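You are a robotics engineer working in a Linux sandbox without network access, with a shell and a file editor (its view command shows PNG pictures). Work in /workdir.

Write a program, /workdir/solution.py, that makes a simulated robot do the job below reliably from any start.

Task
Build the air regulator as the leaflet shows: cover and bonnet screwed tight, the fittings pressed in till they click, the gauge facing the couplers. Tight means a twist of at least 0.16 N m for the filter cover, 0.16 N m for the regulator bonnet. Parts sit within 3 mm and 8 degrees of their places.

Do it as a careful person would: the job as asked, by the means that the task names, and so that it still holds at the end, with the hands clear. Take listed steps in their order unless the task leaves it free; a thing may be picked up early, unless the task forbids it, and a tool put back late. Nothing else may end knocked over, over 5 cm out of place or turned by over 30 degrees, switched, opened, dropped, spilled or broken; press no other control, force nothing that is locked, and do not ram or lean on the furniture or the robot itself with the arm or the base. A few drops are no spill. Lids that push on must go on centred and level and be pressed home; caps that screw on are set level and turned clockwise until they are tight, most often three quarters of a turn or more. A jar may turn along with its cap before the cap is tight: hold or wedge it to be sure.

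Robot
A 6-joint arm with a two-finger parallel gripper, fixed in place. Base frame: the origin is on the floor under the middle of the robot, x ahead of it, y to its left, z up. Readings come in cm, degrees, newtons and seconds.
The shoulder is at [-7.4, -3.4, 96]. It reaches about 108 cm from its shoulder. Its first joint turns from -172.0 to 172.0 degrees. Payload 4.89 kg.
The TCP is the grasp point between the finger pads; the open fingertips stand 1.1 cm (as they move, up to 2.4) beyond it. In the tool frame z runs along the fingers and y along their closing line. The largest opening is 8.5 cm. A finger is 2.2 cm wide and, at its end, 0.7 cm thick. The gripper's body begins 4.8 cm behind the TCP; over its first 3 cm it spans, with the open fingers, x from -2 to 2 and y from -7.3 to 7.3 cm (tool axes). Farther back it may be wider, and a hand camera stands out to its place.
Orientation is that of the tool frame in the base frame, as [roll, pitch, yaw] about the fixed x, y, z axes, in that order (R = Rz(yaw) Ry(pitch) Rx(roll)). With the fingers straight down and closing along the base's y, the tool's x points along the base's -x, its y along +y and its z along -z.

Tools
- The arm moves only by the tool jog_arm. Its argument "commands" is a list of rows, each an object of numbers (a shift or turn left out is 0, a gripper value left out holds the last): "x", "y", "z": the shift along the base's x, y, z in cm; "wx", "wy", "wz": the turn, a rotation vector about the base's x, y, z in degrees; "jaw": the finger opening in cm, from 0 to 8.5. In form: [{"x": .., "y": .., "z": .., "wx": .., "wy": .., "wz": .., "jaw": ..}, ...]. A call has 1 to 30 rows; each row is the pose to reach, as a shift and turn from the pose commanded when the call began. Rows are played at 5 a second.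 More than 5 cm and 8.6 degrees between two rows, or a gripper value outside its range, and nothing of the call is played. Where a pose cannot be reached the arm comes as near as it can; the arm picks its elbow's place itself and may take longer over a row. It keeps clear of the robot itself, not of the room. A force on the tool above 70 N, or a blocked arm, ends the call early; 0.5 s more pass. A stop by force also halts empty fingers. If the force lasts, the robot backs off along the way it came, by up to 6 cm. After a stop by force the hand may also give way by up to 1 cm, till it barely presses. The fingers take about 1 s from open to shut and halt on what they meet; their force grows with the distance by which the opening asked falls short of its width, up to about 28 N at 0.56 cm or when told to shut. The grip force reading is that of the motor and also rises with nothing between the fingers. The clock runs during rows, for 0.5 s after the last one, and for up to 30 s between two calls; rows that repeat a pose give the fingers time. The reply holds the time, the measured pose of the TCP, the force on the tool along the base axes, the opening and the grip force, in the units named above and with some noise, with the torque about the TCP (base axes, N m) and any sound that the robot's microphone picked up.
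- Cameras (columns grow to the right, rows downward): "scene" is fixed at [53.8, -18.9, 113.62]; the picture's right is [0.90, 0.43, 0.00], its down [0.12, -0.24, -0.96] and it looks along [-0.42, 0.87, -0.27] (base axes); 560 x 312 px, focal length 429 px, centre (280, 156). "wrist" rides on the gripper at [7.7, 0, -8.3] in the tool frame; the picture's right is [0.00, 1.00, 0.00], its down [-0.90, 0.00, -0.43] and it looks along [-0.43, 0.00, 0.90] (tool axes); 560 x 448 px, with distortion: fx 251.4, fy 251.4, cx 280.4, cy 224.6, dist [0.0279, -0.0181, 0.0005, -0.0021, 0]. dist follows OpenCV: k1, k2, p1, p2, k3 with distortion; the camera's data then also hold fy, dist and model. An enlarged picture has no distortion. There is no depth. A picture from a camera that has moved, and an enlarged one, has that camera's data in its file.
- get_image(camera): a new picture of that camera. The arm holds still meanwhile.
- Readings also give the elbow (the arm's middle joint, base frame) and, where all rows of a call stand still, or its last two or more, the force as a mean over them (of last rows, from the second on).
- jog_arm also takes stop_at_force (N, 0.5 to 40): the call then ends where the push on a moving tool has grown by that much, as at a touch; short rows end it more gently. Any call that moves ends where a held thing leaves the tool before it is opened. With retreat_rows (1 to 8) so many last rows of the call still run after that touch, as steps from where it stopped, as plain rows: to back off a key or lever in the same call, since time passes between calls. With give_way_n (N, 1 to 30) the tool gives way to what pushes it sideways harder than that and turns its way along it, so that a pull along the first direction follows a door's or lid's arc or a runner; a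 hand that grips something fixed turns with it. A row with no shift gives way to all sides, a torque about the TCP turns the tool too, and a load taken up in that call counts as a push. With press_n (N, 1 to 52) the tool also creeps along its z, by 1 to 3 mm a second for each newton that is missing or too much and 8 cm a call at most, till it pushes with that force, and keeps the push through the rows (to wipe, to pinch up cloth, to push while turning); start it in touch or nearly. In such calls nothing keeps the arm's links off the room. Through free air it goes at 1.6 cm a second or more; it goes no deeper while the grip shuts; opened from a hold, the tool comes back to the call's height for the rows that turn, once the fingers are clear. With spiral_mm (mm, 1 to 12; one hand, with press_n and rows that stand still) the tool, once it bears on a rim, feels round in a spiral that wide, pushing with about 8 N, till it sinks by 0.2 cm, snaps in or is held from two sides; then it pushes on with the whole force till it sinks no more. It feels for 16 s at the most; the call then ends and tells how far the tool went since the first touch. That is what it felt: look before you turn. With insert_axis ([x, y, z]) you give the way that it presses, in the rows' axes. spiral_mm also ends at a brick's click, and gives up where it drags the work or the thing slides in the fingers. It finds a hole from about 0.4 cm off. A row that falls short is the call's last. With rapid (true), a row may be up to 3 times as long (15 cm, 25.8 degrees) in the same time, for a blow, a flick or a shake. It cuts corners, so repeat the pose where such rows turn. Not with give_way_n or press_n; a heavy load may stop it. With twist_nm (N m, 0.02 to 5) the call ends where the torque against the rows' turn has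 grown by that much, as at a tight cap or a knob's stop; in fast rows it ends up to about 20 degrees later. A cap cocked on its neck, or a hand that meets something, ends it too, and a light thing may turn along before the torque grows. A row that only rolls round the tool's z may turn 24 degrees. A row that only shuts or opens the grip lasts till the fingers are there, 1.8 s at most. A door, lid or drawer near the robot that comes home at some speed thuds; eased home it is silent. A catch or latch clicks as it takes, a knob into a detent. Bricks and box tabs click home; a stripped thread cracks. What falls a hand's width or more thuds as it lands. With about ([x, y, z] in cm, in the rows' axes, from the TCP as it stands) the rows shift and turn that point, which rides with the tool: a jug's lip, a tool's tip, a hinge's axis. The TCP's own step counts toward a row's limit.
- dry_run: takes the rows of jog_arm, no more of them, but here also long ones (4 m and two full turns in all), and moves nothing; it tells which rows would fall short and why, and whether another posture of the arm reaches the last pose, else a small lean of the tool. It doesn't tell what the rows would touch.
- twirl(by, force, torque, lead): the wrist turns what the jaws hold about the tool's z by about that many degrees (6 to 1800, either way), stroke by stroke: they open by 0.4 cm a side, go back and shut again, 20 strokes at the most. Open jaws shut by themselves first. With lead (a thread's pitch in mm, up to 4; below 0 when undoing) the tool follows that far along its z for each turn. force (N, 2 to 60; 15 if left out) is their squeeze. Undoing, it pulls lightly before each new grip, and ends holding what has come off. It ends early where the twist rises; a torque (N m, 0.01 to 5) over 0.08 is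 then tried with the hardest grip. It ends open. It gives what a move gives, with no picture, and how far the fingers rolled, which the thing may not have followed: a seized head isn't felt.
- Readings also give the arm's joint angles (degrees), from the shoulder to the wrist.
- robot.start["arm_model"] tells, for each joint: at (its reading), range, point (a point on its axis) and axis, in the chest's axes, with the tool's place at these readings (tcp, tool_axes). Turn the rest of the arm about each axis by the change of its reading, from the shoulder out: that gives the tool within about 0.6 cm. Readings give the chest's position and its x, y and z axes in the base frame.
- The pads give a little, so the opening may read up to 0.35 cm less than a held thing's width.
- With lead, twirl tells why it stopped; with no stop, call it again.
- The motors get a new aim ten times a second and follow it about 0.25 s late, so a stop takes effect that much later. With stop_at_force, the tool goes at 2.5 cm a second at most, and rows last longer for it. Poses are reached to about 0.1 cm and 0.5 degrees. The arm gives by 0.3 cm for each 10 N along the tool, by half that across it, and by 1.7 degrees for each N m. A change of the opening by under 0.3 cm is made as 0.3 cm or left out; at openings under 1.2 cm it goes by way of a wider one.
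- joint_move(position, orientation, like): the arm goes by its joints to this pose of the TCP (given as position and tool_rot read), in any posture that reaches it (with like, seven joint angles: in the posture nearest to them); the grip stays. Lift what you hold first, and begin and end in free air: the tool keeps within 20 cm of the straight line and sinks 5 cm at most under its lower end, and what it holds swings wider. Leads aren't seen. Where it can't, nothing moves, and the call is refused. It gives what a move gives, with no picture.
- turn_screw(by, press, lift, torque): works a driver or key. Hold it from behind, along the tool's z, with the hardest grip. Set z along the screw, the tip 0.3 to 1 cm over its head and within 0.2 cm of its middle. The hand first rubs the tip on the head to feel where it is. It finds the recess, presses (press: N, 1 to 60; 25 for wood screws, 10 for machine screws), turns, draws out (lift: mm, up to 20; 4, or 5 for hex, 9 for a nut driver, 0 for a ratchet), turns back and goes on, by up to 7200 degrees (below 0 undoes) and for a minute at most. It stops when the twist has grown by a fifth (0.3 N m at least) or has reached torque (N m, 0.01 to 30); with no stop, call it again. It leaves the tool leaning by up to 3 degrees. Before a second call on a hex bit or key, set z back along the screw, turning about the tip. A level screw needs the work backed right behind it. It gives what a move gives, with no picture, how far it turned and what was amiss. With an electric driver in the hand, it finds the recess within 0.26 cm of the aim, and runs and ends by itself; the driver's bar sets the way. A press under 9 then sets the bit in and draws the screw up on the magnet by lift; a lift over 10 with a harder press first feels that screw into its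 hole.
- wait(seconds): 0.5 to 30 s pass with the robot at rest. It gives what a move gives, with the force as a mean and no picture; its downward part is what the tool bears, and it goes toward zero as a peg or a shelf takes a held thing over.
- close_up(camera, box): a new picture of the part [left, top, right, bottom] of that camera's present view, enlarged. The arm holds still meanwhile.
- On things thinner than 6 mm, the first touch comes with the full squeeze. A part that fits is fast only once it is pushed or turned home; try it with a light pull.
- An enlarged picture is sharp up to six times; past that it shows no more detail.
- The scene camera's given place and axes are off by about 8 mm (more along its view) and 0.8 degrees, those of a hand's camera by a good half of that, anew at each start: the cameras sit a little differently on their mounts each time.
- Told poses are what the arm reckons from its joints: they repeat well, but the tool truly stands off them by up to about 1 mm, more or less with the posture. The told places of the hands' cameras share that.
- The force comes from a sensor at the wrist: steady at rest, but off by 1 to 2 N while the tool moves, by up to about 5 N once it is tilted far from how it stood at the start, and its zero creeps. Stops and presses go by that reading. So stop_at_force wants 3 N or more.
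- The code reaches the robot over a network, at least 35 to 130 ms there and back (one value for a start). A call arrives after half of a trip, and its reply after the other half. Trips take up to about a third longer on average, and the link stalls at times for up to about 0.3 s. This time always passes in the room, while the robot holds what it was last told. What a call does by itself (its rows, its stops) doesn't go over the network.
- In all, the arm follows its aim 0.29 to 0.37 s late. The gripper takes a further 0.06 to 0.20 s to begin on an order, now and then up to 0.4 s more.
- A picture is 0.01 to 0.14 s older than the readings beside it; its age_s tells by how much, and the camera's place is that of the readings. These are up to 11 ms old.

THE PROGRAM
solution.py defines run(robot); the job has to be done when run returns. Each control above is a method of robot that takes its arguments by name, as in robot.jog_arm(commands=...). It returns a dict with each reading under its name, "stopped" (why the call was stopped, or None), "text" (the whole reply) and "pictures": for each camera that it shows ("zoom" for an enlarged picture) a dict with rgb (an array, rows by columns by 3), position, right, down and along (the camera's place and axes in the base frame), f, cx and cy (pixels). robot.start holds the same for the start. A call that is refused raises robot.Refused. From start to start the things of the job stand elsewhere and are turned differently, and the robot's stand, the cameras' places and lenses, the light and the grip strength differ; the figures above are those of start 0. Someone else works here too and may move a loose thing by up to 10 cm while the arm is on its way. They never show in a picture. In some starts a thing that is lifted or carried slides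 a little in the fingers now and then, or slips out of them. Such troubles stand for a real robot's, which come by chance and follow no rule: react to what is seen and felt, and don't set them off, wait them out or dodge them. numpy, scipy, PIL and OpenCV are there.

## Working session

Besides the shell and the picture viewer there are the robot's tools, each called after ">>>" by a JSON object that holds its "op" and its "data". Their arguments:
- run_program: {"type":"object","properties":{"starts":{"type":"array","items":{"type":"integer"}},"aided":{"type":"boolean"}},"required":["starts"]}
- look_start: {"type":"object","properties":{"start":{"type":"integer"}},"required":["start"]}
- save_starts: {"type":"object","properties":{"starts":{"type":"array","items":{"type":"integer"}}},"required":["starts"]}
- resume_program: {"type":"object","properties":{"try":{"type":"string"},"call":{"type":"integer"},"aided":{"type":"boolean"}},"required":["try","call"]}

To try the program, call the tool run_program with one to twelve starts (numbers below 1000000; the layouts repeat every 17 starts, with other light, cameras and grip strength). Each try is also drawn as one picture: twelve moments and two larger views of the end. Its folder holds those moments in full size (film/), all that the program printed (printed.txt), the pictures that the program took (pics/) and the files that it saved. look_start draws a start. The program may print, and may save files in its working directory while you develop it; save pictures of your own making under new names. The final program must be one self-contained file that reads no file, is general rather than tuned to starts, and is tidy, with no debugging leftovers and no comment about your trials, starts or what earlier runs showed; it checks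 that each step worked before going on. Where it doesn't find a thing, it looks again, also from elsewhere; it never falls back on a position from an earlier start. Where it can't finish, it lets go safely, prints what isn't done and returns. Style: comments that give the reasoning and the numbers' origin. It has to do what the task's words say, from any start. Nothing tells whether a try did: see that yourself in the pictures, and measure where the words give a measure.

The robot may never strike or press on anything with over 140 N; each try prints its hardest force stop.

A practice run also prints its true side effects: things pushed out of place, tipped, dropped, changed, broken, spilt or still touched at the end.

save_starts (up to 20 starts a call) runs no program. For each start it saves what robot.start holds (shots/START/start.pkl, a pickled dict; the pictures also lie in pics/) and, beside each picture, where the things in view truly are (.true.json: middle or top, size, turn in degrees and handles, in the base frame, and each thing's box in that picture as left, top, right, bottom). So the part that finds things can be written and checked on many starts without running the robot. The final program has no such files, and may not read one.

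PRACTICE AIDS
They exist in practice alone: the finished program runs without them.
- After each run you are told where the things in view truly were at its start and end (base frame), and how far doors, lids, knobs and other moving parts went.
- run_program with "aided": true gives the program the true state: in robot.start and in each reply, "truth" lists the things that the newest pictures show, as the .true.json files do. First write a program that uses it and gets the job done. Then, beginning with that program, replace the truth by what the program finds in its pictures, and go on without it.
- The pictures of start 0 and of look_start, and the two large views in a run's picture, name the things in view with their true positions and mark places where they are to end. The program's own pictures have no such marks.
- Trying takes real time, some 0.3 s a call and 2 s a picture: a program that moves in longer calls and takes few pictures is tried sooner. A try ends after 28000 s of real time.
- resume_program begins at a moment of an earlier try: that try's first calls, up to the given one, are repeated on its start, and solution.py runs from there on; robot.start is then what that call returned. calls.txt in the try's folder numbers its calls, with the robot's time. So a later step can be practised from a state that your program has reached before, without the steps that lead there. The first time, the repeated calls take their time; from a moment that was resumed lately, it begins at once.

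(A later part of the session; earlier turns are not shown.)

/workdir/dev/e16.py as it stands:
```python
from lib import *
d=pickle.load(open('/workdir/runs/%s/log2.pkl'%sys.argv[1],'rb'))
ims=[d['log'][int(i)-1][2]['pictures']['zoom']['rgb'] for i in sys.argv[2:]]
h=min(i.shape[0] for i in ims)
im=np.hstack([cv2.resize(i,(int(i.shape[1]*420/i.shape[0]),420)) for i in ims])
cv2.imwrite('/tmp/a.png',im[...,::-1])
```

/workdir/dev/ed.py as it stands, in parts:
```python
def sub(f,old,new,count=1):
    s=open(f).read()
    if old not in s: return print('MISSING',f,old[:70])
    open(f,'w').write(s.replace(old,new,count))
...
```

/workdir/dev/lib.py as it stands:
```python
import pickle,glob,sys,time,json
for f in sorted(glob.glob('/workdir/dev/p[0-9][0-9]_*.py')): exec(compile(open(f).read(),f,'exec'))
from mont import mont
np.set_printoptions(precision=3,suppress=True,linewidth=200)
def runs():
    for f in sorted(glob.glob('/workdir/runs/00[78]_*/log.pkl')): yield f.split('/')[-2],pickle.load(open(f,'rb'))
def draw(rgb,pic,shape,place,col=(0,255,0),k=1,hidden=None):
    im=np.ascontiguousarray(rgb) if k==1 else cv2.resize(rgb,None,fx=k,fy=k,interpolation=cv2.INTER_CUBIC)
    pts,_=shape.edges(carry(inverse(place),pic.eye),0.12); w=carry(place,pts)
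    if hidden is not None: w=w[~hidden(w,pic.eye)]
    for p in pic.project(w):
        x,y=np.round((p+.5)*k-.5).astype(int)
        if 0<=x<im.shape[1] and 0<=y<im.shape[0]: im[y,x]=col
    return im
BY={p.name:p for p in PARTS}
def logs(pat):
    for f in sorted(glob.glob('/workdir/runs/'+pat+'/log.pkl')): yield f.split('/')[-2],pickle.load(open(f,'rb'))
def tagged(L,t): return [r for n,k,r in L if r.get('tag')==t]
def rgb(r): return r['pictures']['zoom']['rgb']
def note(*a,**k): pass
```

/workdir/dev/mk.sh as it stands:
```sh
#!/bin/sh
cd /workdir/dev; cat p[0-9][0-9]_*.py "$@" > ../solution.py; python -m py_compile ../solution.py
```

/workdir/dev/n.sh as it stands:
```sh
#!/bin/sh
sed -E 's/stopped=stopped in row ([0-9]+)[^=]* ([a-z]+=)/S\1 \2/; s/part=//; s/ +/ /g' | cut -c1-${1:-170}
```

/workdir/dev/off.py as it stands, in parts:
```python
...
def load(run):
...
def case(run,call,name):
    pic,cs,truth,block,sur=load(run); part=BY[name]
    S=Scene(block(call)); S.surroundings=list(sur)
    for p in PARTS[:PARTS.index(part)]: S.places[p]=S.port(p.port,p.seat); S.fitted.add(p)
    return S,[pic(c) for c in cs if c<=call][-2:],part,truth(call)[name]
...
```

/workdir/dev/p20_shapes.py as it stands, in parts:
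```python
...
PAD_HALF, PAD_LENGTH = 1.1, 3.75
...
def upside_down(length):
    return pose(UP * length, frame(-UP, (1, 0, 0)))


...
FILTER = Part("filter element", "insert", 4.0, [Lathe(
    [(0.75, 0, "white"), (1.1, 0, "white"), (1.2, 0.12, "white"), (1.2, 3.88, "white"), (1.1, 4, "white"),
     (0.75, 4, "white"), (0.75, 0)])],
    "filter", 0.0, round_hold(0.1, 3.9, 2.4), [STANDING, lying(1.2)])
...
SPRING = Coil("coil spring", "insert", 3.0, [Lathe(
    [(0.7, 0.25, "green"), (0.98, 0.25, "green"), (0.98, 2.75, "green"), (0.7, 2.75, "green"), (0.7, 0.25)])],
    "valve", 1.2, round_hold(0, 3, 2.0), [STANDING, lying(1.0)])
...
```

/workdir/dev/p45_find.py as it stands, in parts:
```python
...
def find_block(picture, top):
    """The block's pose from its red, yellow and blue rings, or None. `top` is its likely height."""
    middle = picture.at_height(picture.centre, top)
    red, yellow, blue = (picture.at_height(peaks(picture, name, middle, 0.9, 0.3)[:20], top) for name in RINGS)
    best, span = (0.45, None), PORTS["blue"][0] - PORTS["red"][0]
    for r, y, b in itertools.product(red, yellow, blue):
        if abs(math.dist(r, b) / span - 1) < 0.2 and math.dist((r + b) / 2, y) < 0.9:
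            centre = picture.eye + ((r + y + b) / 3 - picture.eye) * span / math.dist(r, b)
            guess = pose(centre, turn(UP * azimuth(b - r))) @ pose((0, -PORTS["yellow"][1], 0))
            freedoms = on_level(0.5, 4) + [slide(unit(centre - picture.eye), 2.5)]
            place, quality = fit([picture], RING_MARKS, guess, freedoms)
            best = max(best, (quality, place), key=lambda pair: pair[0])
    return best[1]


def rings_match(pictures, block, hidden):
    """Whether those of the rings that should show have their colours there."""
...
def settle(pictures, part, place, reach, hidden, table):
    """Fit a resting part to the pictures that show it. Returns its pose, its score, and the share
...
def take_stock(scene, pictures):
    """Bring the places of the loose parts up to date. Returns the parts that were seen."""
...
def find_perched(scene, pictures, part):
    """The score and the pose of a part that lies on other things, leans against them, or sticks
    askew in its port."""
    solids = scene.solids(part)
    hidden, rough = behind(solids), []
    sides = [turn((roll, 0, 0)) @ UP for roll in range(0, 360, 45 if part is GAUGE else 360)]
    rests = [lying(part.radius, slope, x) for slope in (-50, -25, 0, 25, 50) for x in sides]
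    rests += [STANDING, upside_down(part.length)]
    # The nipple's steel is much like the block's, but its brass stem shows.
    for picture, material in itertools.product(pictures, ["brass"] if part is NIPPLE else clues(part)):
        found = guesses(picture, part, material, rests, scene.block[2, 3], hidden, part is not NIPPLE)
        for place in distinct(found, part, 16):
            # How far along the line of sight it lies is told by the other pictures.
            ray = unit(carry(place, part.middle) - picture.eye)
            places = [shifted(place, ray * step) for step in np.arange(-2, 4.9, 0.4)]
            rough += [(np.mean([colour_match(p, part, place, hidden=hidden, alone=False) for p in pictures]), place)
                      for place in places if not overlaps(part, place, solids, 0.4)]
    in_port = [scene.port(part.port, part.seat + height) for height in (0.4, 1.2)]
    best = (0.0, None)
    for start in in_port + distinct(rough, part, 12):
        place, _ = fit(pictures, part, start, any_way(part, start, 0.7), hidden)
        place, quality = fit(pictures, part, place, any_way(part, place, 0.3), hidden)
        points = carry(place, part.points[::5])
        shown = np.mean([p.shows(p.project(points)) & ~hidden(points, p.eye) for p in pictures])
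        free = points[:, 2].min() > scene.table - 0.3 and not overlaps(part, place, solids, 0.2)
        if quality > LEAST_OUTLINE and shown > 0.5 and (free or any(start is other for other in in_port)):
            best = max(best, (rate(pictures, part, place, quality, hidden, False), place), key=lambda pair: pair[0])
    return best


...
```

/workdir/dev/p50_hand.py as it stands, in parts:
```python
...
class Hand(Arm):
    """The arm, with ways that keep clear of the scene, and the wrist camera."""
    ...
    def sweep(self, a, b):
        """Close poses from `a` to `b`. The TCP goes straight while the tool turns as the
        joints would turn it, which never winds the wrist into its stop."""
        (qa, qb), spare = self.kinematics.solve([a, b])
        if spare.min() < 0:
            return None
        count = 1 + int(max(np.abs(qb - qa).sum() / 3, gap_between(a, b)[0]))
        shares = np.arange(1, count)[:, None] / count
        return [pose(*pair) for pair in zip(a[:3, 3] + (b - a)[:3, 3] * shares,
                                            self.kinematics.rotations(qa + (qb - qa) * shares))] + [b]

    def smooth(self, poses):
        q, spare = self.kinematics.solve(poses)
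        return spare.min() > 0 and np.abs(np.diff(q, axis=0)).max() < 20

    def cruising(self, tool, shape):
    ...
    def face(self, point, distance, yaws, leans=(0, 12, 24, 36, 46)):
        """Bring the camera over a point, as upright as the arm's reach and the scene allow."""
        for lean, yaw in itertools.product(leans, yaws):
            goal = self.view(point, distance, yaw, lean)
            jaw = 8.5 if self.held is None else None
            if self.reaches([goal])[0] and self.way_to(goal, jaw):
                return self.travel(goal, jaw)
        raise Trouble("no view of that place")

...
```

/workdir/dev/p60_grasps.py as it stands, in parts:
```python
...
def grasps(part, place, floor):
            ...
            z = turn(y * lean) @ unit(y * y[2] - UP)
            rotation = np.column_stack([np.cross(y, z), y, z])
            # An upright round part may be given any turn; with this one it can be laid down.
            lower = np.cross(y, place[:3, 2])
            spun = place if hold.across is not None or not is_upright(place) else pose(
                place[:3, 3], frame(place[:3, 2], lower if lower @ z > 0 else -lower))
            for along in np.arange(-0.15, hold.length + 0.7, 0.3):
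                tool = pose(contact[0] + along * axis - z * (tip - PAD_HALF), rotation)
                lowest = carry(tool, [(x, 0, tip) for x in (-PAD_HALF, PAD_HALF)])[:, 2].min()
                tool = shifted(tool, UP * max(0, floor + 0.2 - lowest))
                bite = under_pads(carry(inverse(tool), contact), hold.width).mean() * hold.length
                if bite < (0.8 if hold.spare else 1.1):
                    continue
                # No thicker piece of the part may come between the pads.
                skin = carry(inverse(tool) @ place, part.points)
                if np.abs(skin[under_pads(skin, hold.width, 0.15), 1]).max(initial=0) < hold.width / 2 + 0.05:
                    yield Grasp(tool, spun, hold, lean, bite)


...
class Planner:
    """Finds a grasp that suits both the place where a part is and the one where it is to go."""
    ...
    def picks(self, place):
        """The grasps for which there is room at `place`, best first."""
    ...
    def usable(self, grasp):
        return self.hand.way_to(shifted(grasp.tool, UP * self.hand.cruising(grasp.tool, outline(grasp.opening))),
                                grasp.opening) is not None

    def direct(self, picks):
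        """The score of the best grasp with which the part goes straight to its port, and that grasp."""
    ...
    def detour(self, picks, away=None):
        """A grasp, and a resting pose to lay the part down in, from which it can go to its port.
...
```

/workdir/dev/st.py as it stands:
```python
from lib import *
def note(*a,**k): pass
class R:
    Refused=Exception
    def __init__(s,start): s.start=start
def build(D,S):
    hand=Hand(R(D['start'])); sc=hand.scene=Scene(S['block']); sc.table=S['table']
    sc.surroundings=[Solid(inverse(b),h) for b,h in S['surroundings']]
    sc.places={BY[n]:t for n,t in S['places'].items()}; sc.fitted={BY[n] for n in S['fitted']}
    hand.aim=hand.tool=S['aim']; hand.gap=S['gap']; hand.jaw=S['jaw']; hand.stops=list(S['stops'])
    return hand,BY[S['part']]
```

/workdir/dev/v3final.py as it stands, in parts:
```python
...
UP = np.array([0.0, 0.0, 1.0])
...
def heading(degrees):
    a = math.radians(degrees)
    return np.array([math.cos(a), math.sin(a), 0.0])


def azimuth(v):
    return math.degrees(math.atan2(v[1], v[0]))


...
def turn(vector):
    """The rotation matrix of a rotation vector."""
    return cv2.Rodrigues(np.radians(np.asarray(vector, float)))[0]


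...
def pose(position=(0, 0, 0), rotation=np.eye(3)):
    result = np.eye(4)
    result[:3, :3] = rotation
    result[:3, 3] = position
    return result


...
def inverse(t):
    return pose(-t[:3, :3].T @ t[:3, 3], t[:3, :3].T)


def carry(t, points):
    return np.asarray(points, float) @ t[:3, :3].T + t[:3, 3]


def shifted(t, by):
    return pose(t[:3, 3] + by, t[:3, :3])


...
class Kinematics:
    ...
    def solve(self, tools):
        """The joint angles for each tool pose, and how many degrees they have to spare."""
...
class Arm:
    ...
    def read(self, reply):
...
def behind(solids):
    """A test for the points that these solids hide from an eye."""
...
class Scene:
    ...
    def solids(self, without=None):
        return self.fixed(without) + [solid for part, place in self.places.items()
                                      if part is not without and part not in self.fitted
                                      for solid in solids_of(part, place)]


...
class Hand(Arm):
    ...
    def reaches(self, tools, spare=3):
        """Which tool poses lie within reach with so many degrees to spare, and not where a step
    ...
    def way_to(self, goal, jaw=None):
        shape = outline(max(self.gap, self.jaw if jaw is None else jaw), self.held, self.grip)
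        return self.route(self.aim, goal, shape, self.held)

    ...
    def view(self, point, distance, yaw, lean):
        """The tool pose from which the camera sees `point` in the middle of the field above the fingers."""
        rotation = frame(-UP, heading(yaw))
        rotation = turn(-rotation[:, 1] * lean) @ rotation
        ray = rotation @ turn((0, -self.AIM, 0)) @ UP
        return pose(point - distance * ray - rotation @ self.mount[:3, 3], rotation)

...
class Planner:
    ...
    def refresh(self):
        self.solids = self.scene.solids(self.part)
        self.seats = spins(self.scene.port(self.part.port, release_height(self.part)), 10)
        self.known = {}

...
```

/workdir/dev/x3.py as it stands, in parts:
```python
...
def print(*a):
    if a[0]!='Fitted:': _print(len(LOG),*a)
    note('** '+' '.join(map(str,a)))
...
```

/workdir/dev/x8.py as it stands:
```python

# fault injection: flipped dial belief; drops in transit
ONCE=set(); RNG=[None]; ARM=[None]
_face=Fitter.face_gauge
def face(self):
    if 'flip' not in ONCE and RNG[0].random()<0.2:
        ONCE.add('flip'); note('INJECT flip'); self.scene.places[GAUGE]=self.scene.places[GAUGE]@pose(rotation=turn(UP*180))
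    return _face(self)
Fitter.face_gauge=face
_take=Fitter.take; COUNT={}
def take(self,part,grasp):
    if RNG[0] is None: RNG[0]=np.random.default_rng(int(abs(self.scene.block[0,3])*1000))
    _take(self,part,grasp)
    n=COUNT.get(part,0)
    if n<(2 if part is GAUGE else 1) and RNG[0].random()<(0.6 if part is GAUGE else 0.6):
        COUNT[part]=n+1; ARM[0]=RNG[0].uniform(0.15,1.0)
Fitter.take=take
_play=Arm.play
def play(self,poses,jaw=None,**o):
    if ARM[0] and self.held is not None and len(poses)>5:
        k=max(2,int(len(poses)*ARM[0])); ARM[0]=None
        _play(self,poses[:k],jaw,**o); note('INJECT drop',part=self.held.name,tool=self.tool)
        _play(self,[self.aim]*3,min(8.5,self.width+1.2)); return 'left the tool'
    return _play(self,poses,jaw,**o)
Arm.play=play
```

```bash
cd /workdir/dev; awk '($1>=114 && $1<=215) || ($1>=432 && $1<=475)' ../runs/040_start1/notes.txt | grep -v -E " measure | block " | ./n.sh 190 | cut -c1-190; echo; awk '$1>=420 && $1<=520' ../runs/040_start10/notes.txt | grep -v -E " measure | block " | ./n.sh 190 | cut -c1-190
```

```text
115 308 INJECT drop coil spring tool=@[57.72, 15.36, 83.96] z[-0.0, -0.0, -1.0]
116 310 ** Trouble: the coil spring slipped out of the fingers 
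124 321 perched coil spring score=0.73 place=@[57.78, 15.18, 79.96] z[-0.01, -0.02, -1.0] TRUE [57.8, 15.2, 78.3] yaw -60.0 tilt 0 err [-0.03, -0.05, 0.16]
128 332 confirm coil spring score=0.76 q=0.60 place=@[57.78, 15.21, 79.93] z[0.0, -0.02, -1.0] TRUE [57.8, 15.2, 78.3] yaw -60.0 tilt 0 err [-0.02, -0.02, 0.13]
128 332 plan coil spring picks=1663 score=-inf lean=None bite=None place=@[57.78, 15.21, 79.93] z[0.0, -0.02, -1.0]
128 332 detour score=-inf width=None lean=None
128 332 shove move=[-4.99, -3.33, 0.0] tool=@[59.68, 16.44, 80.03] z[0.0, 0.0, -1.0]
131 358 shoved force=[0.1, -0.1, -0.5] stopped=None tool=@[54.73, 13.11, 80.05] z[0.0, 0.0, -1.0]
140 370 confirm coil spring score=0.68 q=0.48 place=@[57.43, 11.68, 74.93] z[0.03, 1.0, 0.0] TRUE [57.5, 13.5, 75.0] yaw -3.0 tilt 90 err [-0.02, -0.32, -0.07]
140 370 plan coil spring picks=145 score=2.86 lean=-10 bite=2.16 place=@[57.43, 11.68, 74.93] z[0.03, 1.0, 0.0]
142 378 hover coil spring score=0.96 distance=0.18 angle=0.84 place=@[57.41, 11.86, 74.93] z[0.05, 1.0, 0.0] TRUE [57.5, 13.5, 75.0] yaw -3.0 tilt 90 err [-0.02, -0.14, -0.07]
145 384 closed gap=1.97 width=2.00 force=[-0.3, -0.4, -0.5]
149 389 grip coil spring q=0.00 n=None TRUE [63.0, 24.8, 85.3] yaw 95.0 tilt 180
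149 389 grip anew score=0.76
149 389 slid tip=[0.3, 0.01, -0.37] angle=5.81
149 389 ** Trouble: there is no room to set the coil spring in 
158 407 confirm coil spring score=0.69 q=0.53 place=@[57.35, 11.68, 74.93] z[0.04, 1.0, 0.0] TRUE [57.5, 13.4, 75.0] yaw -3.0 tilt 90 err [-0.09, -0.22, -0.07]
158 407 plan coil spring picks=158 score=2.96 lean=-10 bite=2.16 place=@[57.35, 11.68, 74.93] z[0.04, 1.0, 0.0]
160 413 hover coil spring score=0.88 distance=0.17 angle=0.17 place=@[57.38, 11.85, 74.93] z[0.05, 1.0, 0.0] TRUE [57.5, 13.4, 75.0] yaw -3.0 tilt 90 err [-0.04, -0.05, -0.07]
163 420 closed gap=1.92 width=2.00 force=[-0.1, 0.6, 0.1]
167 424 grip coil spring q=0.00 n=None TRUE [63.0, 24.7, 85.0] yaw 94.0 tilt 180
167 424 grip anew score=0.78
167 424 slid tip=[0.32, -0.0, -0.38] angle=3.58
170 427 grip coil spring q=0.97 n=63 TRUE [62.8, 25.0, 85.8] yaw 94.0 tilt 176
170 427 slid tip=[0.0, 0.0, -0.0] angle=0.00
170 427 ** Trouble: there is no room to set the coil spring in 
180 448 confirm coil spring score=0.77 q=0.62 place=@[57.17, 11.73, 75.21] z[0.05, 1.0, -0.01] TRUE [57.3, 13.5, 75.0] yaw -3.0 tilt 90 err [-0.06, -0.27, 0.18]
180 448 plan coil spring picks=109 score=2.33 lean=25 bite=2.28 place=@[57.17, 11.73, 75.21] z[0.05, 1.0, -0.01]
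182 453 hover coil spring score=0.52 distance=0.06 angle=0.10 place=@[57.21, 11.77, 75.21] z[0.04, 1.0, -0.01] TRUE [57.3, 13.5, 75.0] yaw -3.0 tilt 90 err [-0.02, -0.23, 0.18]
185 460 closed gap=1.97 width=2.00 force=[-0.6, 0.2, 0.1]
189 464 grip coil spring q=0.91 n=65 TRUE [62.9, 24.9, 86.4] yaw 59.0 tilt 179
189 464 slid tip=[0.11, -0.0, -0.19] angle=0.00
191 470 lowered coil spring S16 height=3.14 force=[-0.4, -1.5, -0.3]
192 472 firmer S10 height=2.83 force=[-0.1, -1.3, 0.1]
193 479 spiral height=2.13 force=[0.2, -1.0, 1.5] text=stopped in row 2: it sank and bears again, or is held from two sides; 
197 482 grip coil spring q=0.72 n=65 TRUE [62.9, 25.7, 86.4] yaw 58.0 tilt 160
197 482 slid tip=[-0.98, 0.01, 0.85] angle=0.00
197 482 ** Trouble: there is no room to set the coil spring in 
207 500 confirm coil spring score=0.70 q=0.55 place=@[57.0, 11.4, 74.93] z[0.04, 1.0, 0.0] TRUE [57.1, 13.2, 75.0] yaw -3.0 tilt 90 err [-0.03, -0.31, -0.07]
207 500 plan coil spring picks=115 score=2.71 lean=25 bite=2.04 place=@[57.0, 11.4, 74.93] z[0.04, 1.0, 0.0]
209 506 hover coil spring score=0.49 distance=0.08 angle=0.58 place=@[57.04, 11.47, 74.93] z[0.03, 1.0, 0.0] TRUE [57.1, 13.2, 75.0] yaw -3.0 tilt 90 err [-0.01, -0.23, -0.07]
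212 512 closed gap=1.97 width=2.00 force=[-1.1, 0.5, -0.4]
432 1006 ** Trouble: the yellow coupler slipped out of the fingers 
440 1017 confirm yellow coupler score=0.82 q=0.69 place=@[73.56, 30.32, 79.13] z[0.0, 0.0, -1.0] TRUE [73.6, 30.3, 76.6] yaw 150.0 tilt 180 err [-0.04, 0.02, -0.07]
440 1017 plan yellow coupler picks=1081 score=-inf lean=None bite=None place=@[73.56, 30.32, 79.13] z[0.0, 0.0, -1.0]
440 1017 detour score=-inf width=None lean=None
440 1017 shove move=[3.0, 0.0, 0.0] tool=@[71.25, 30.32, 76.79] z[0.0, 0.0, -1.0]
444 1044 shoved force=[-0.5, -0.7, -0.4] stopped=None tool=@[74.17, 30.29, 76.75] z[-0.0, -0.01, -1.0]
449 1053 confirm yellow coupler score=0.82 q=0.69 place=@[76.42, 30.32, 79.13] z[0.0, 0.0, -1.0] TRUE [76.4, 30.2, 76.6] yaw 146.0 tilt 180 err [0.02, 0.12, -0.07]
449 1053 plan yellow coupler picks=1172 score=-inf lean=None bite=None place=@[76.42, 30.32, 79.13] z[0.0, 0.0, -1.0]
449 1053 detour score=-inf width=None lean=None
449 1053 shove move=[3.0, 0.0, 0.0] tool=@[74.1, 30.32, 76.79] z[0.0, 0.0, -1.0]
453 1079 shoved force=[-0.5, -0.4, -0.3] stopped=None tool=@[77.05, 30.35, 76.83] z[-0.0, -0.0, -1.0]
458 1088 confirm yellow coupler score=0.82 q=0.70 place=@[79.27, 30.3, 79.13] z[0.0, 0.0, -1.0] TRUE [79.3, 30.2, 76.6] yaw 146.0 tilt 180 err [-0.03, 0.1, -0.07]
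458 1088 plan yellow coupler picks=1072 score=-inf lean=None bite=None place=@[79.27, 30.3, 79.13] z[0.0, 0.0, -1.0]
458 1088 detour score=-inf width=None lean=None
458 1088 shove move=[3.0, 0.0, 0.0] tool=@[76.96, 30.3, 76.79] z[0.0, 0.0, -1.0]
462 1116 shoved force=[-0.2, -0.5, -0.6] stopped=None tool=@[79.99, 30.3, 76.8] z[0.0, 0.0, -1.0]
467 1126 confirm yellow coupler score=0.83 q=0.71 place=@[82.2, 30.28, 79.13] z[0.0, 0.0, -1.0] TRUE [82.2, 30.2, 76.6] yaw 146.0 tilt 180 err [0.0, 0.08, -0.07]
467 1126 plan yellow coupler picks=999 score=-inf lean=None bite=None place=@[82.2, 30.28, 79.13] z[0.0, 0.0, -1.0]
467 1126 detour score=-inf width=None lean=None
467 1126 shove move=[-3.0, 0.0, 0.0] tool=@[84.52, 30.28, 76.79] z[0.0, 0.0, -1.0]
471 1151 shoved force=[0.6, -0.4, -0.6] stopped=None tool=@[81.55, 30.32, 76.78] z[0.0, 0.0, -1.0]
472 1152 ** Trouble: the yellow coupler does not come to lie well 

420 982 ** Trouble: the red coupler slipped out of the fingers 
428 990 perched red coupler score=0.77 place=@[24.0, 58.01, 77.86] z[-0.28, 0.96, -0.01] TRUE [23.3, 60.5, 77.9] yaw -164.0 tilt 90 err [-0.02, 0.01, -0.08]
432 1004 confirm red coupler score=0.76 q=0.62 place=@[24.0, 58.0, 77.92] z[-0.28, 0.96, -0.01] TRUE [23.3, 60.5, 77.9] yaw -164.0 tilt 90 err [-0.02, -0.0, -0.0]
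432 1004 plan red coupler picks=18 score=-inf lean=None bite=None place=@[24.0, 58.0, 77.92] z[-0.28, 0.96, -0.01]
432 1004 detour score=-inf width=None lean=None
432 1004 shove move=[1.54, -2.57, 0.0] tool=@[23.05, 61.3, 80.92] z[0.0, 0.0, -1.0]
435 1021 shoved force=[-0.5, 0.0, 0.7] stopped=None tool=@[24.55, 58.67, 81.14] z[0.01, 0.0, -1.0]
449 1035 perched red coupler score=0.75 place=@[24.31, 57.67, 77.95] z[-0.33, 0.94, -0.02] TRUE [23.4, 60.2, 77.9] yaw -161.0 tilt 90 err [0.06, -0.07, -0.0]
453 1051 confirm red coupler score=0.76 q=0.63 place=@[24.31, 57.73, 77.88] z[-0.33, 0.94, -0.01] TRUE [23.4, 60.2, 77.9] yaw -161.0 tilt 90 err [0.06, -0.02, -0.05]
453 1051 plan red coupler picks=14 score=-inf lean=None bite=None place=@[24.31, 57.73, 77.88] z[-0.33, 0.94, -0.01]
453 1051 detour score=-inf width=None lean=None
453 1051 shove move=[0.98, -2.84, 0.0] tool=@[23.18, 60.97, 80.86] z[0.0, 0.0, -1.0]
456 1069 shoved force=[-1.2, 0.8, 0.2] stopped=None tool=@[24.07, 58.09, 81.12] z[0.0, -0.0, -1.0]
470 1083 perched red coupler score=0.75 place=@[24.36, 57.63, 77.91] z[-0.33, 0.94, -0.02] TRUE [23.5, 60.1, 77.9] yaw -161.0 tilt 90 err [-0.0, -0.02, -0.06]
474 1099 confirm red coupler score=0.76 q=0.62 place=@[24.37, 57.67, 77.87] z[-0.33, 0.94, -0.0] TRUE [23.5, 60.1, 77.9] yaw -161.0 tilt 90 err [0.0, 0.02, -0.04]
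474 1099 plan red coupler picks=10 score=-inf lean=None bite=None place=@[24.37, 57.67, 77.87] z[-0.33, 0.94, -0.0]
474 1099 detour score=-inf width=None lean=None
474 1099 shove move=[1.0, -2.83, 0.0] tool=@[23.23, 60.9, 80.89] z[0.0, 0.0, -1.0]
477 1116 shoved force=[-0.3, -0.1, -0.4] stopped=None tool=@[24.17, 58.1, 81.13] z[0.01, -0.0, -1.0]
491 1130 perched red coupler score=0.74 place=@[24.46, 57.5, 77.89] z[-0.34, 0.94, -0.03] TRUE [23.6, 60.0, 77.9] yaw -160.0 tilt 90 err [-0.03, -0.06, -0.08]
495 1145 confirm red coupler score=0.77 q=0.65 place=@[24.45, 57.57, 77.8] z[-0.34, 0.94, 0.0] TRUE [23.6, 60.0, 77.9] yaw -160.0 tilt 90 err [-0.04, 0.01, -0.1]
495 1145 plan red coupler picks=8 score=-inf lean=None bite=None place=@[24.45, 57.57, 77.8] z[-0.34, 0.94, 0.0]
495 1145 detour score=-inf width=None lean=None
495 1145 shove move=[1.03, -2.82, 0.0] tool=@[23.28, 60.78, 80.82] z[0.0, 0.0, -1.0]
498 1162 shoved force=[-0.5, 0.3, 0.6] stopped=None tool=@[24.28, 57.88, 81.15] z[0.0, 0.0, -1.0]
499 1163 ** Trouble: the red coupler does not come to lie well 
512 1176 perched red coupler score=0.76 place=@[24.53, 57.35, 77.95] z[-0.33, 0.94, -0.02] TRUE [23.7, 59.8, 77.9] yaw -161.0 tilt 90 err [-0.04, -0.0, 0.01]
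516 1191 confirm red coupler score=0.73 q=0.59 place=@[24.53, 57.37, 77.91] z[-0.33, 0.94, -0.01] TRUE [23.7, 59.8, 77.9] yaw -161.0 tilt 90 err [-0.04, 0.02, -0.02]
516 1191 plan red coupler picks=4 score=-inf lean=None bite=None place=@[24.53, 57.37, 77.91] z[-0.33, 0.94, -0.01]
516 1191 detour score=-inf width=None lean=None
516 1191 ** Trouble: the red coupler cannot be taken where it lies 
520 1203 confirm red coupler score=0.75 q=0.63 place=@[24.54, 57.38, 77.82] z[-0.34, 0.94, 0.0] TRUE [23.7, 59.8, 77.9] yaw -161.0 tilt 90 err [-0.04, 0.03, -0.08]
520 1203 plan red coupler picks=4 score=-inf lean=None bite=None place=@[24.54, 57.38, 77.82] z[-0.34, 0.94, 0.0]
520 1203 detour score=-inf width=None lean=None
520 1203 ** Trouble: the red coupler cannot be taken where it lies 
```

```bash
cd /workdir/dev; cat > /tmp/e.py <<'EOF'
from ed import *
sub('p50_hand.py','''        if spare.min() < 0:
            return None
        count''','''        if spare[1] < 0:
            return None
        count''')
sub('p50_hand.py','''        q, spare = self.kinematics.solve(poses)
        return spare.min() > 0 and np.abs(np.diff(q, axis=0)).max() < 20
''','''        """Whether the joints can follow the poses. They may lead out of a posture that is past the bounds."""
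        q, spare = self.kinematics.solve(poses)
        return spare.min() > min(0, spare[0] - 1) and np.abs(np.diff(q, axis=0)).max() < 20
''')
sub('p50_hand.py','''        for lean, yaw in itertools.product(leans, yaws):
''','''        others = [yaws[0] + k for k in (75, -75, 110, -110, 145, -145, 180)]
        for lean, yaw in [*itertools.product(leans, yaws), *itertools.product(leans, others)]:
''')
sub('p45_find.py','''    return best


class TableMap''','''    # The filter element and the spring are alike at both ends.
    if part in (FILTER, SPRING) and best[0] and best[1][2, 2] < 0:
        return best[0], best[1] @ upside_down(part.length)
    return best


class TableMap''')
sub('p60_grasps.py','''                lowest = carry(tool, [(x, 0, tip) for x in (-PAD_HALF, PAD_HALF)])[:, 2].min()
                tool = shifted(tool, UP * max(0, floor + 0.2 - lowest))
''','''                corners = carry(tool, [(x, 0, tip) for x in (-PAD_HALF, PAD_HALF)])
                tool = shifted(tool, UP * max(0, floor + 0.2 - corners[:, 2].min()))
                if place[2, 2] < -0.9:  # on its head it has to be laid down, so the tips stay short of that side
                    beyond = carry(inverse(spun), corners)[:, 0].max() + 0.25 - part.radius
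                    tool = shifted(tool, -spun[:3, 0] * max(0, beyond))
''')
EOF
PYTHONPATH=. python /tmp/e.py
cat >> off.py <<'EOF'
def planner(run,call,name,place=None):
    S,P,part,t=case(run,call,name); d=pickle.load(open('/workdir/runs/%s/log2.pkl'%run,'rb'))
    h=Hand(R(d['start'])); h.read(d['log'][call-1][2]); h.aim=h.tool; h.jaw=h.gap; h.scene=S
    if place is None:
        take_stock(S,P); 
        s,pl=find_perched(S,P,part)
        if part not in S.places or settle(P,part,S.places[part],.2,behind(S.solids(part)),S.table)[2]<.45: S.places[part]=pl
    return Planner(h,part),h,S,part
EOF
cat > e39.py <<'EOF'
exec(open('off.py').read())
for run,call,name in (('040_start1',440,'yellow coupler'),('040_start10',432,'red coupler')):
    pl,h,S,part=planner(run,call,name); picks=pl.picks(S.places[part]); print(run,len(picks),pl.direct(picks)[0],pl.detour(picks)[0])
for g in picks: print(g.width,g.lean,'%.2f %.2f'%(g.score,g.bite),g.opening,pl.usable(g),np.round(g.grip[:3,2],2))
EOF
python e39.py; python e16.py 040_start10 430 432; sed -n 100,148p p20_shapes.py
```

```text
    it is home. `rests` are the ways in which it can rest on a table at z = 0, the usual one first.
    """

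    layer = None

    def __init__(self, name, kind, length, pieces, port, seat, holds, rests):
        self.name, self.kind, self.length, self.pieces = name, kind, length, pieces
        self.port, self.seat = port, seat
        # By its ends, a cap is taken low down, so that the pad spans its mouth.
        low = 1.0 if kind == "cap" else 0.0
        self.holds = holds + [Hold((low, -0.45, length / 2), (low, 0.45, length / 2), length, UP, spare=True)]
        if kind == "fitting":
            self.holds.append(Hold(UP * 0.2, UP * 1.3, 1.0, spare=True))
        self.middle = UP * length / 2
        self.rests = [shifted(rest, -carry(rest, self.middle) * (1, 1, 0)) for rest in rests]
        skins = [piece.skin(0.28) for piece in pieces]
        self.points, self.normals, self.materials = (np.concatenate(column) for column in zip(*skins))
        self.colour = MATERIALS[np.bincount(self.materials).argmax()]
        self.radius = max(piece.outline[:, 0].max() for piece in pieces)
        self.hull = [cylinder for piece in pieces for cylinder in piece.hull()]

    def rests_on(self, floor, place):
        """Whether the pose is one of the part's rests on a floor of that height."""
        height = carry(place, self.middle)[2] - floor
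        return any(abs(carry(rest, self.middle)[2] - height) < 0.2 and np.abs(rest - place)[2, :3].max() < 0.05
                   for rest in self.rests)

    @functools.lru_cache(None)
    def looks(self, direction):
        """Seen from that direction: surface points, their materials and weights, and a halo of
        points 0.4 cm outside the outline."""
        towards = unit(direction)
        facing = self.normals @ towards
        seen = np.nonzero(facing > 0.3)[0]
        seen = seen[~self.hidden(self.points[seen], self.middle + 35 * towards)]
        seen = seen[::1 + len(seen) // 200]
        materials = self.materials[seen]
        # A small patch of another material tells more than its share of the area.
        weights = facing[seen] / np.sqrt(np.bincount(materials, facing[seen])[materials] + 10)
        axes = frame(towards, (0.6, 0.7, 0.4))[:, :2]
        mask = np.zeros((120, 120), np.uint8)
        mask[tuple(np.int32((self.points - self.middle) @ axes * 10 + 60.5).T[::-1])] = 1
        mask = cv2.dilate(mask, cv2.getStructuringElement(cv2.MORPH_ELLIPSE, (9, 9)))
        border = cv2.findContours(mask, cv2.RETR_EXTERNAL, cv2.CHAIN_APPROX_NONE)[0][0][::3, 0]
        return self.points[seen], materials, weights / weights.sum(), self.middle + (border - 60) / 10 @ axes.T

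    def hidden(self, points, eye):
        steps = np.linspace(0.25, 2.6, 26)[:, None] ** 2
        rays = points[:, None] + unit(eye - points)[:, None] * stepsTraceback (most recent call last):
  File "/workdir/dev/e39.py", line 3, in <module>
    pl,h,S,part=planner(run,call,name); picks=pl.picks(S.places[part]); print(run,len(picks),pl.direct(picks)[0],pl.detour(picks)[0])
                ~~~~~~~^^^^^^^^^^^^^^^
  File "<string>", line 28, in planner
  File "/workdir/dev/p10_arm.py", line 195, in read
    rotation = Rotation.from_euler("xyz", reply["tool_rot"], degrees=True).as_matrix()
                                          ~~~~~^^^^^^^^^^^^
KeyError: 'tool_rot'
```

View /tmp/a.png

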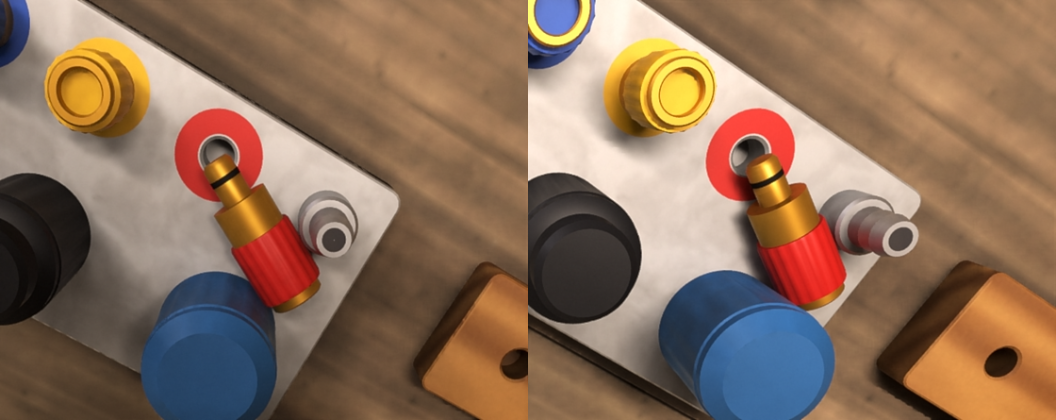

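```bash
cd /workdir/dev; sed -i "s/h.read(d\['log'\]\[call-1\]\[2\])/h.read([x[2] for x in d['log'][:call] if 'tool_rot' in x[2]][-1])/" off.py; python e39.py
```

```text
040_start1 995 -inf 2.99279000772445
040_start10 18 -inf -inf
5.2 0 0.83 0.90 6.300000000000001 True [ 0.  1. -0.]
5.2 0 0.83 0.90 6.300000000000001 True [-0. -1. -0.]
5.2 -15 0.82 0.90 6.300000000000001 True [-0.  1. -0.]
5.2 15 0.82 0.90 6.300000000000001 True [ 0. -1. -0.]
5.2 -30 0.73 0.90 6.300000000000001 True [ 0.  1. -0.]
5.2 30 0.73 0.90 6.300000000000001 True [-0. -1. -0.]
5.2 0 0.67 0.90 6.300000000000001 True [ 0.  1. -0.]
5.2 0 0.67 0.90 6.300000000000001 True [-0. -1. -0.]
5.2 -15 0.64 0.90 6.300000000000001 True [-0.  1. -0.]
5.2 15 0.64 0.90 6.300000000000001 True [ 0. -1. -0.]
1.0 0 0.59 0.92 2.1 True [-1.    0.    0.02]
1.0 0 0.59 0.92 2.1 True [ 1.   -0.    0.02]
5.2 -30 0.43 0.90 6.300000000000001 True [ 0.  1. -0.]
5.2 30 0.43 0.90 6.300000000000001 True [-0. -1. -0.]
5.2 -60 0.43 0.90 6.300000000000001 True [0. 1. 0.]
5.2 60 0.43 0.90 6.300000000000001 True [-0. -1.  0.]
5.2 -45 0.36 0.90 6.300000000000001 True [0. 1. 0.]
5.2 45 0.36 0.90 6.300000000000001 True [-0. -1.  0.]
```

```bash
cd /workdir/dev; sed -i 's/sides = \[turn((roll, 0, 0)) @ UP for roll/sides = [turn((roll, 0, 0)) @ -UP for roll/' p45_find.py; python e39.py | head -2; cat > e40.py <<'EOF'
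exec(open('st.py').read())
s=pickle.load(open('../shots/8/start.pkl','rb')); h=Hand(R(s)); bad=[]; n=0
for b,r,z in itertools.product(range(-30,131,10),(34,38,42,46,55,70),(96,104,112)):
    h.aim=pose(heading(b)*r+UP*z,h.tool[:3,:3]); n+=1
    ok=[any(h.reaches([g])[0] and h.way_to(g,8.5) for g in [h.view(heading(bb)*64+UP*75,50,bb+180,l) for l in (0,12,24)]) for bb in (58,20,40)]
    if not all(ok): bad.append((b,r,z,*map(int,ok),round(h.kinematics.solve([h.aim])[1][0])))
print(n,len(bad),[x for x in bad if not any(x[3:6])]); print(len([x for x in bad if not x[3]]))
pl=[]
EOF
python e40.py; cat > e41.py <<'EOF'
exec(open('off.py').read())
pl,h,S,part=planner('040_start9',435,'yellow coupler',1)
h.travel=lambda goal,jaw=None: print('view',np.round(goal[:3,3],1),np.round(goal[:3,2],2))
pt=np.array([15.3,31.2,75.1]); towards=azimuth(pt-h.kinematics.base)+180
h.face(pt,27,[towards+k for k in (0,25,-25,50,-50)])
S.places[part]=pose((15.3,31.2,S.table),turn(UP*-29))@part.rests[0]; pl.refresh(); picks=pl.picks(S.places[part]); print(len(picks),pl.direct(picks)[0],pl.detour(picks)[0])
EOF
python e41.py
```

```text
040_start1 995 -inf 2.99279000772445
040_start10 18 -inf 2.6807815065721083
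306 102 [(110, 34, 96, 0, 0, 0, -4), (110, 38, 96, 0, 0, 0, 3), (110, 38, 104, 0, 0, 0, -2), (120, 34, 96, 0, 0, 0, -2), (120, 34, 104, 0, 0, 0, -7), (120, 34, 112, 0, 0, 0, -8), (120, 38, 96, 0, 0, 0, 4), (120, 38, 104, 0, 0, 0, 0), (120, 38, 112, 0, 0, 0, -2), (130, 34, 96, 0, 0, 0, -1), (130, 34, 104, 0, 0, 0, -5), (130, 34, 112, 0, 0, 0, -7), (130, 38, 96, 0, 0, 0, 5), (130, 38, 104, 0, 0, 0, 1), (130, 38, 112, 0, 0, 0, -1), (130, 42, 96, 0, 0, 0, 11), (130, 42, 104, 0, 0, 0, 7), (130, 42, 112, 0, 0, 0, 5)]
30
view [19.7 28.6 92.8] [-0.35  0.21 -0.91]
322 3.0859893759917636 3.13279000772445
```

```bash
cd /workdir/dev; sed -i 's/for bb in (58,20,40)\]/for bb in (58,90,40)]/' e40.py; python e40.py; ./mk.sh x3.py x8.py
```

```text
306 167 [(-30, 34, 96, 0, 0, 0, 0), (-30, 34, 104, 0, 0, 0, 0), (-30, 34, 112, 0, 0, 0, 0)]
30
```

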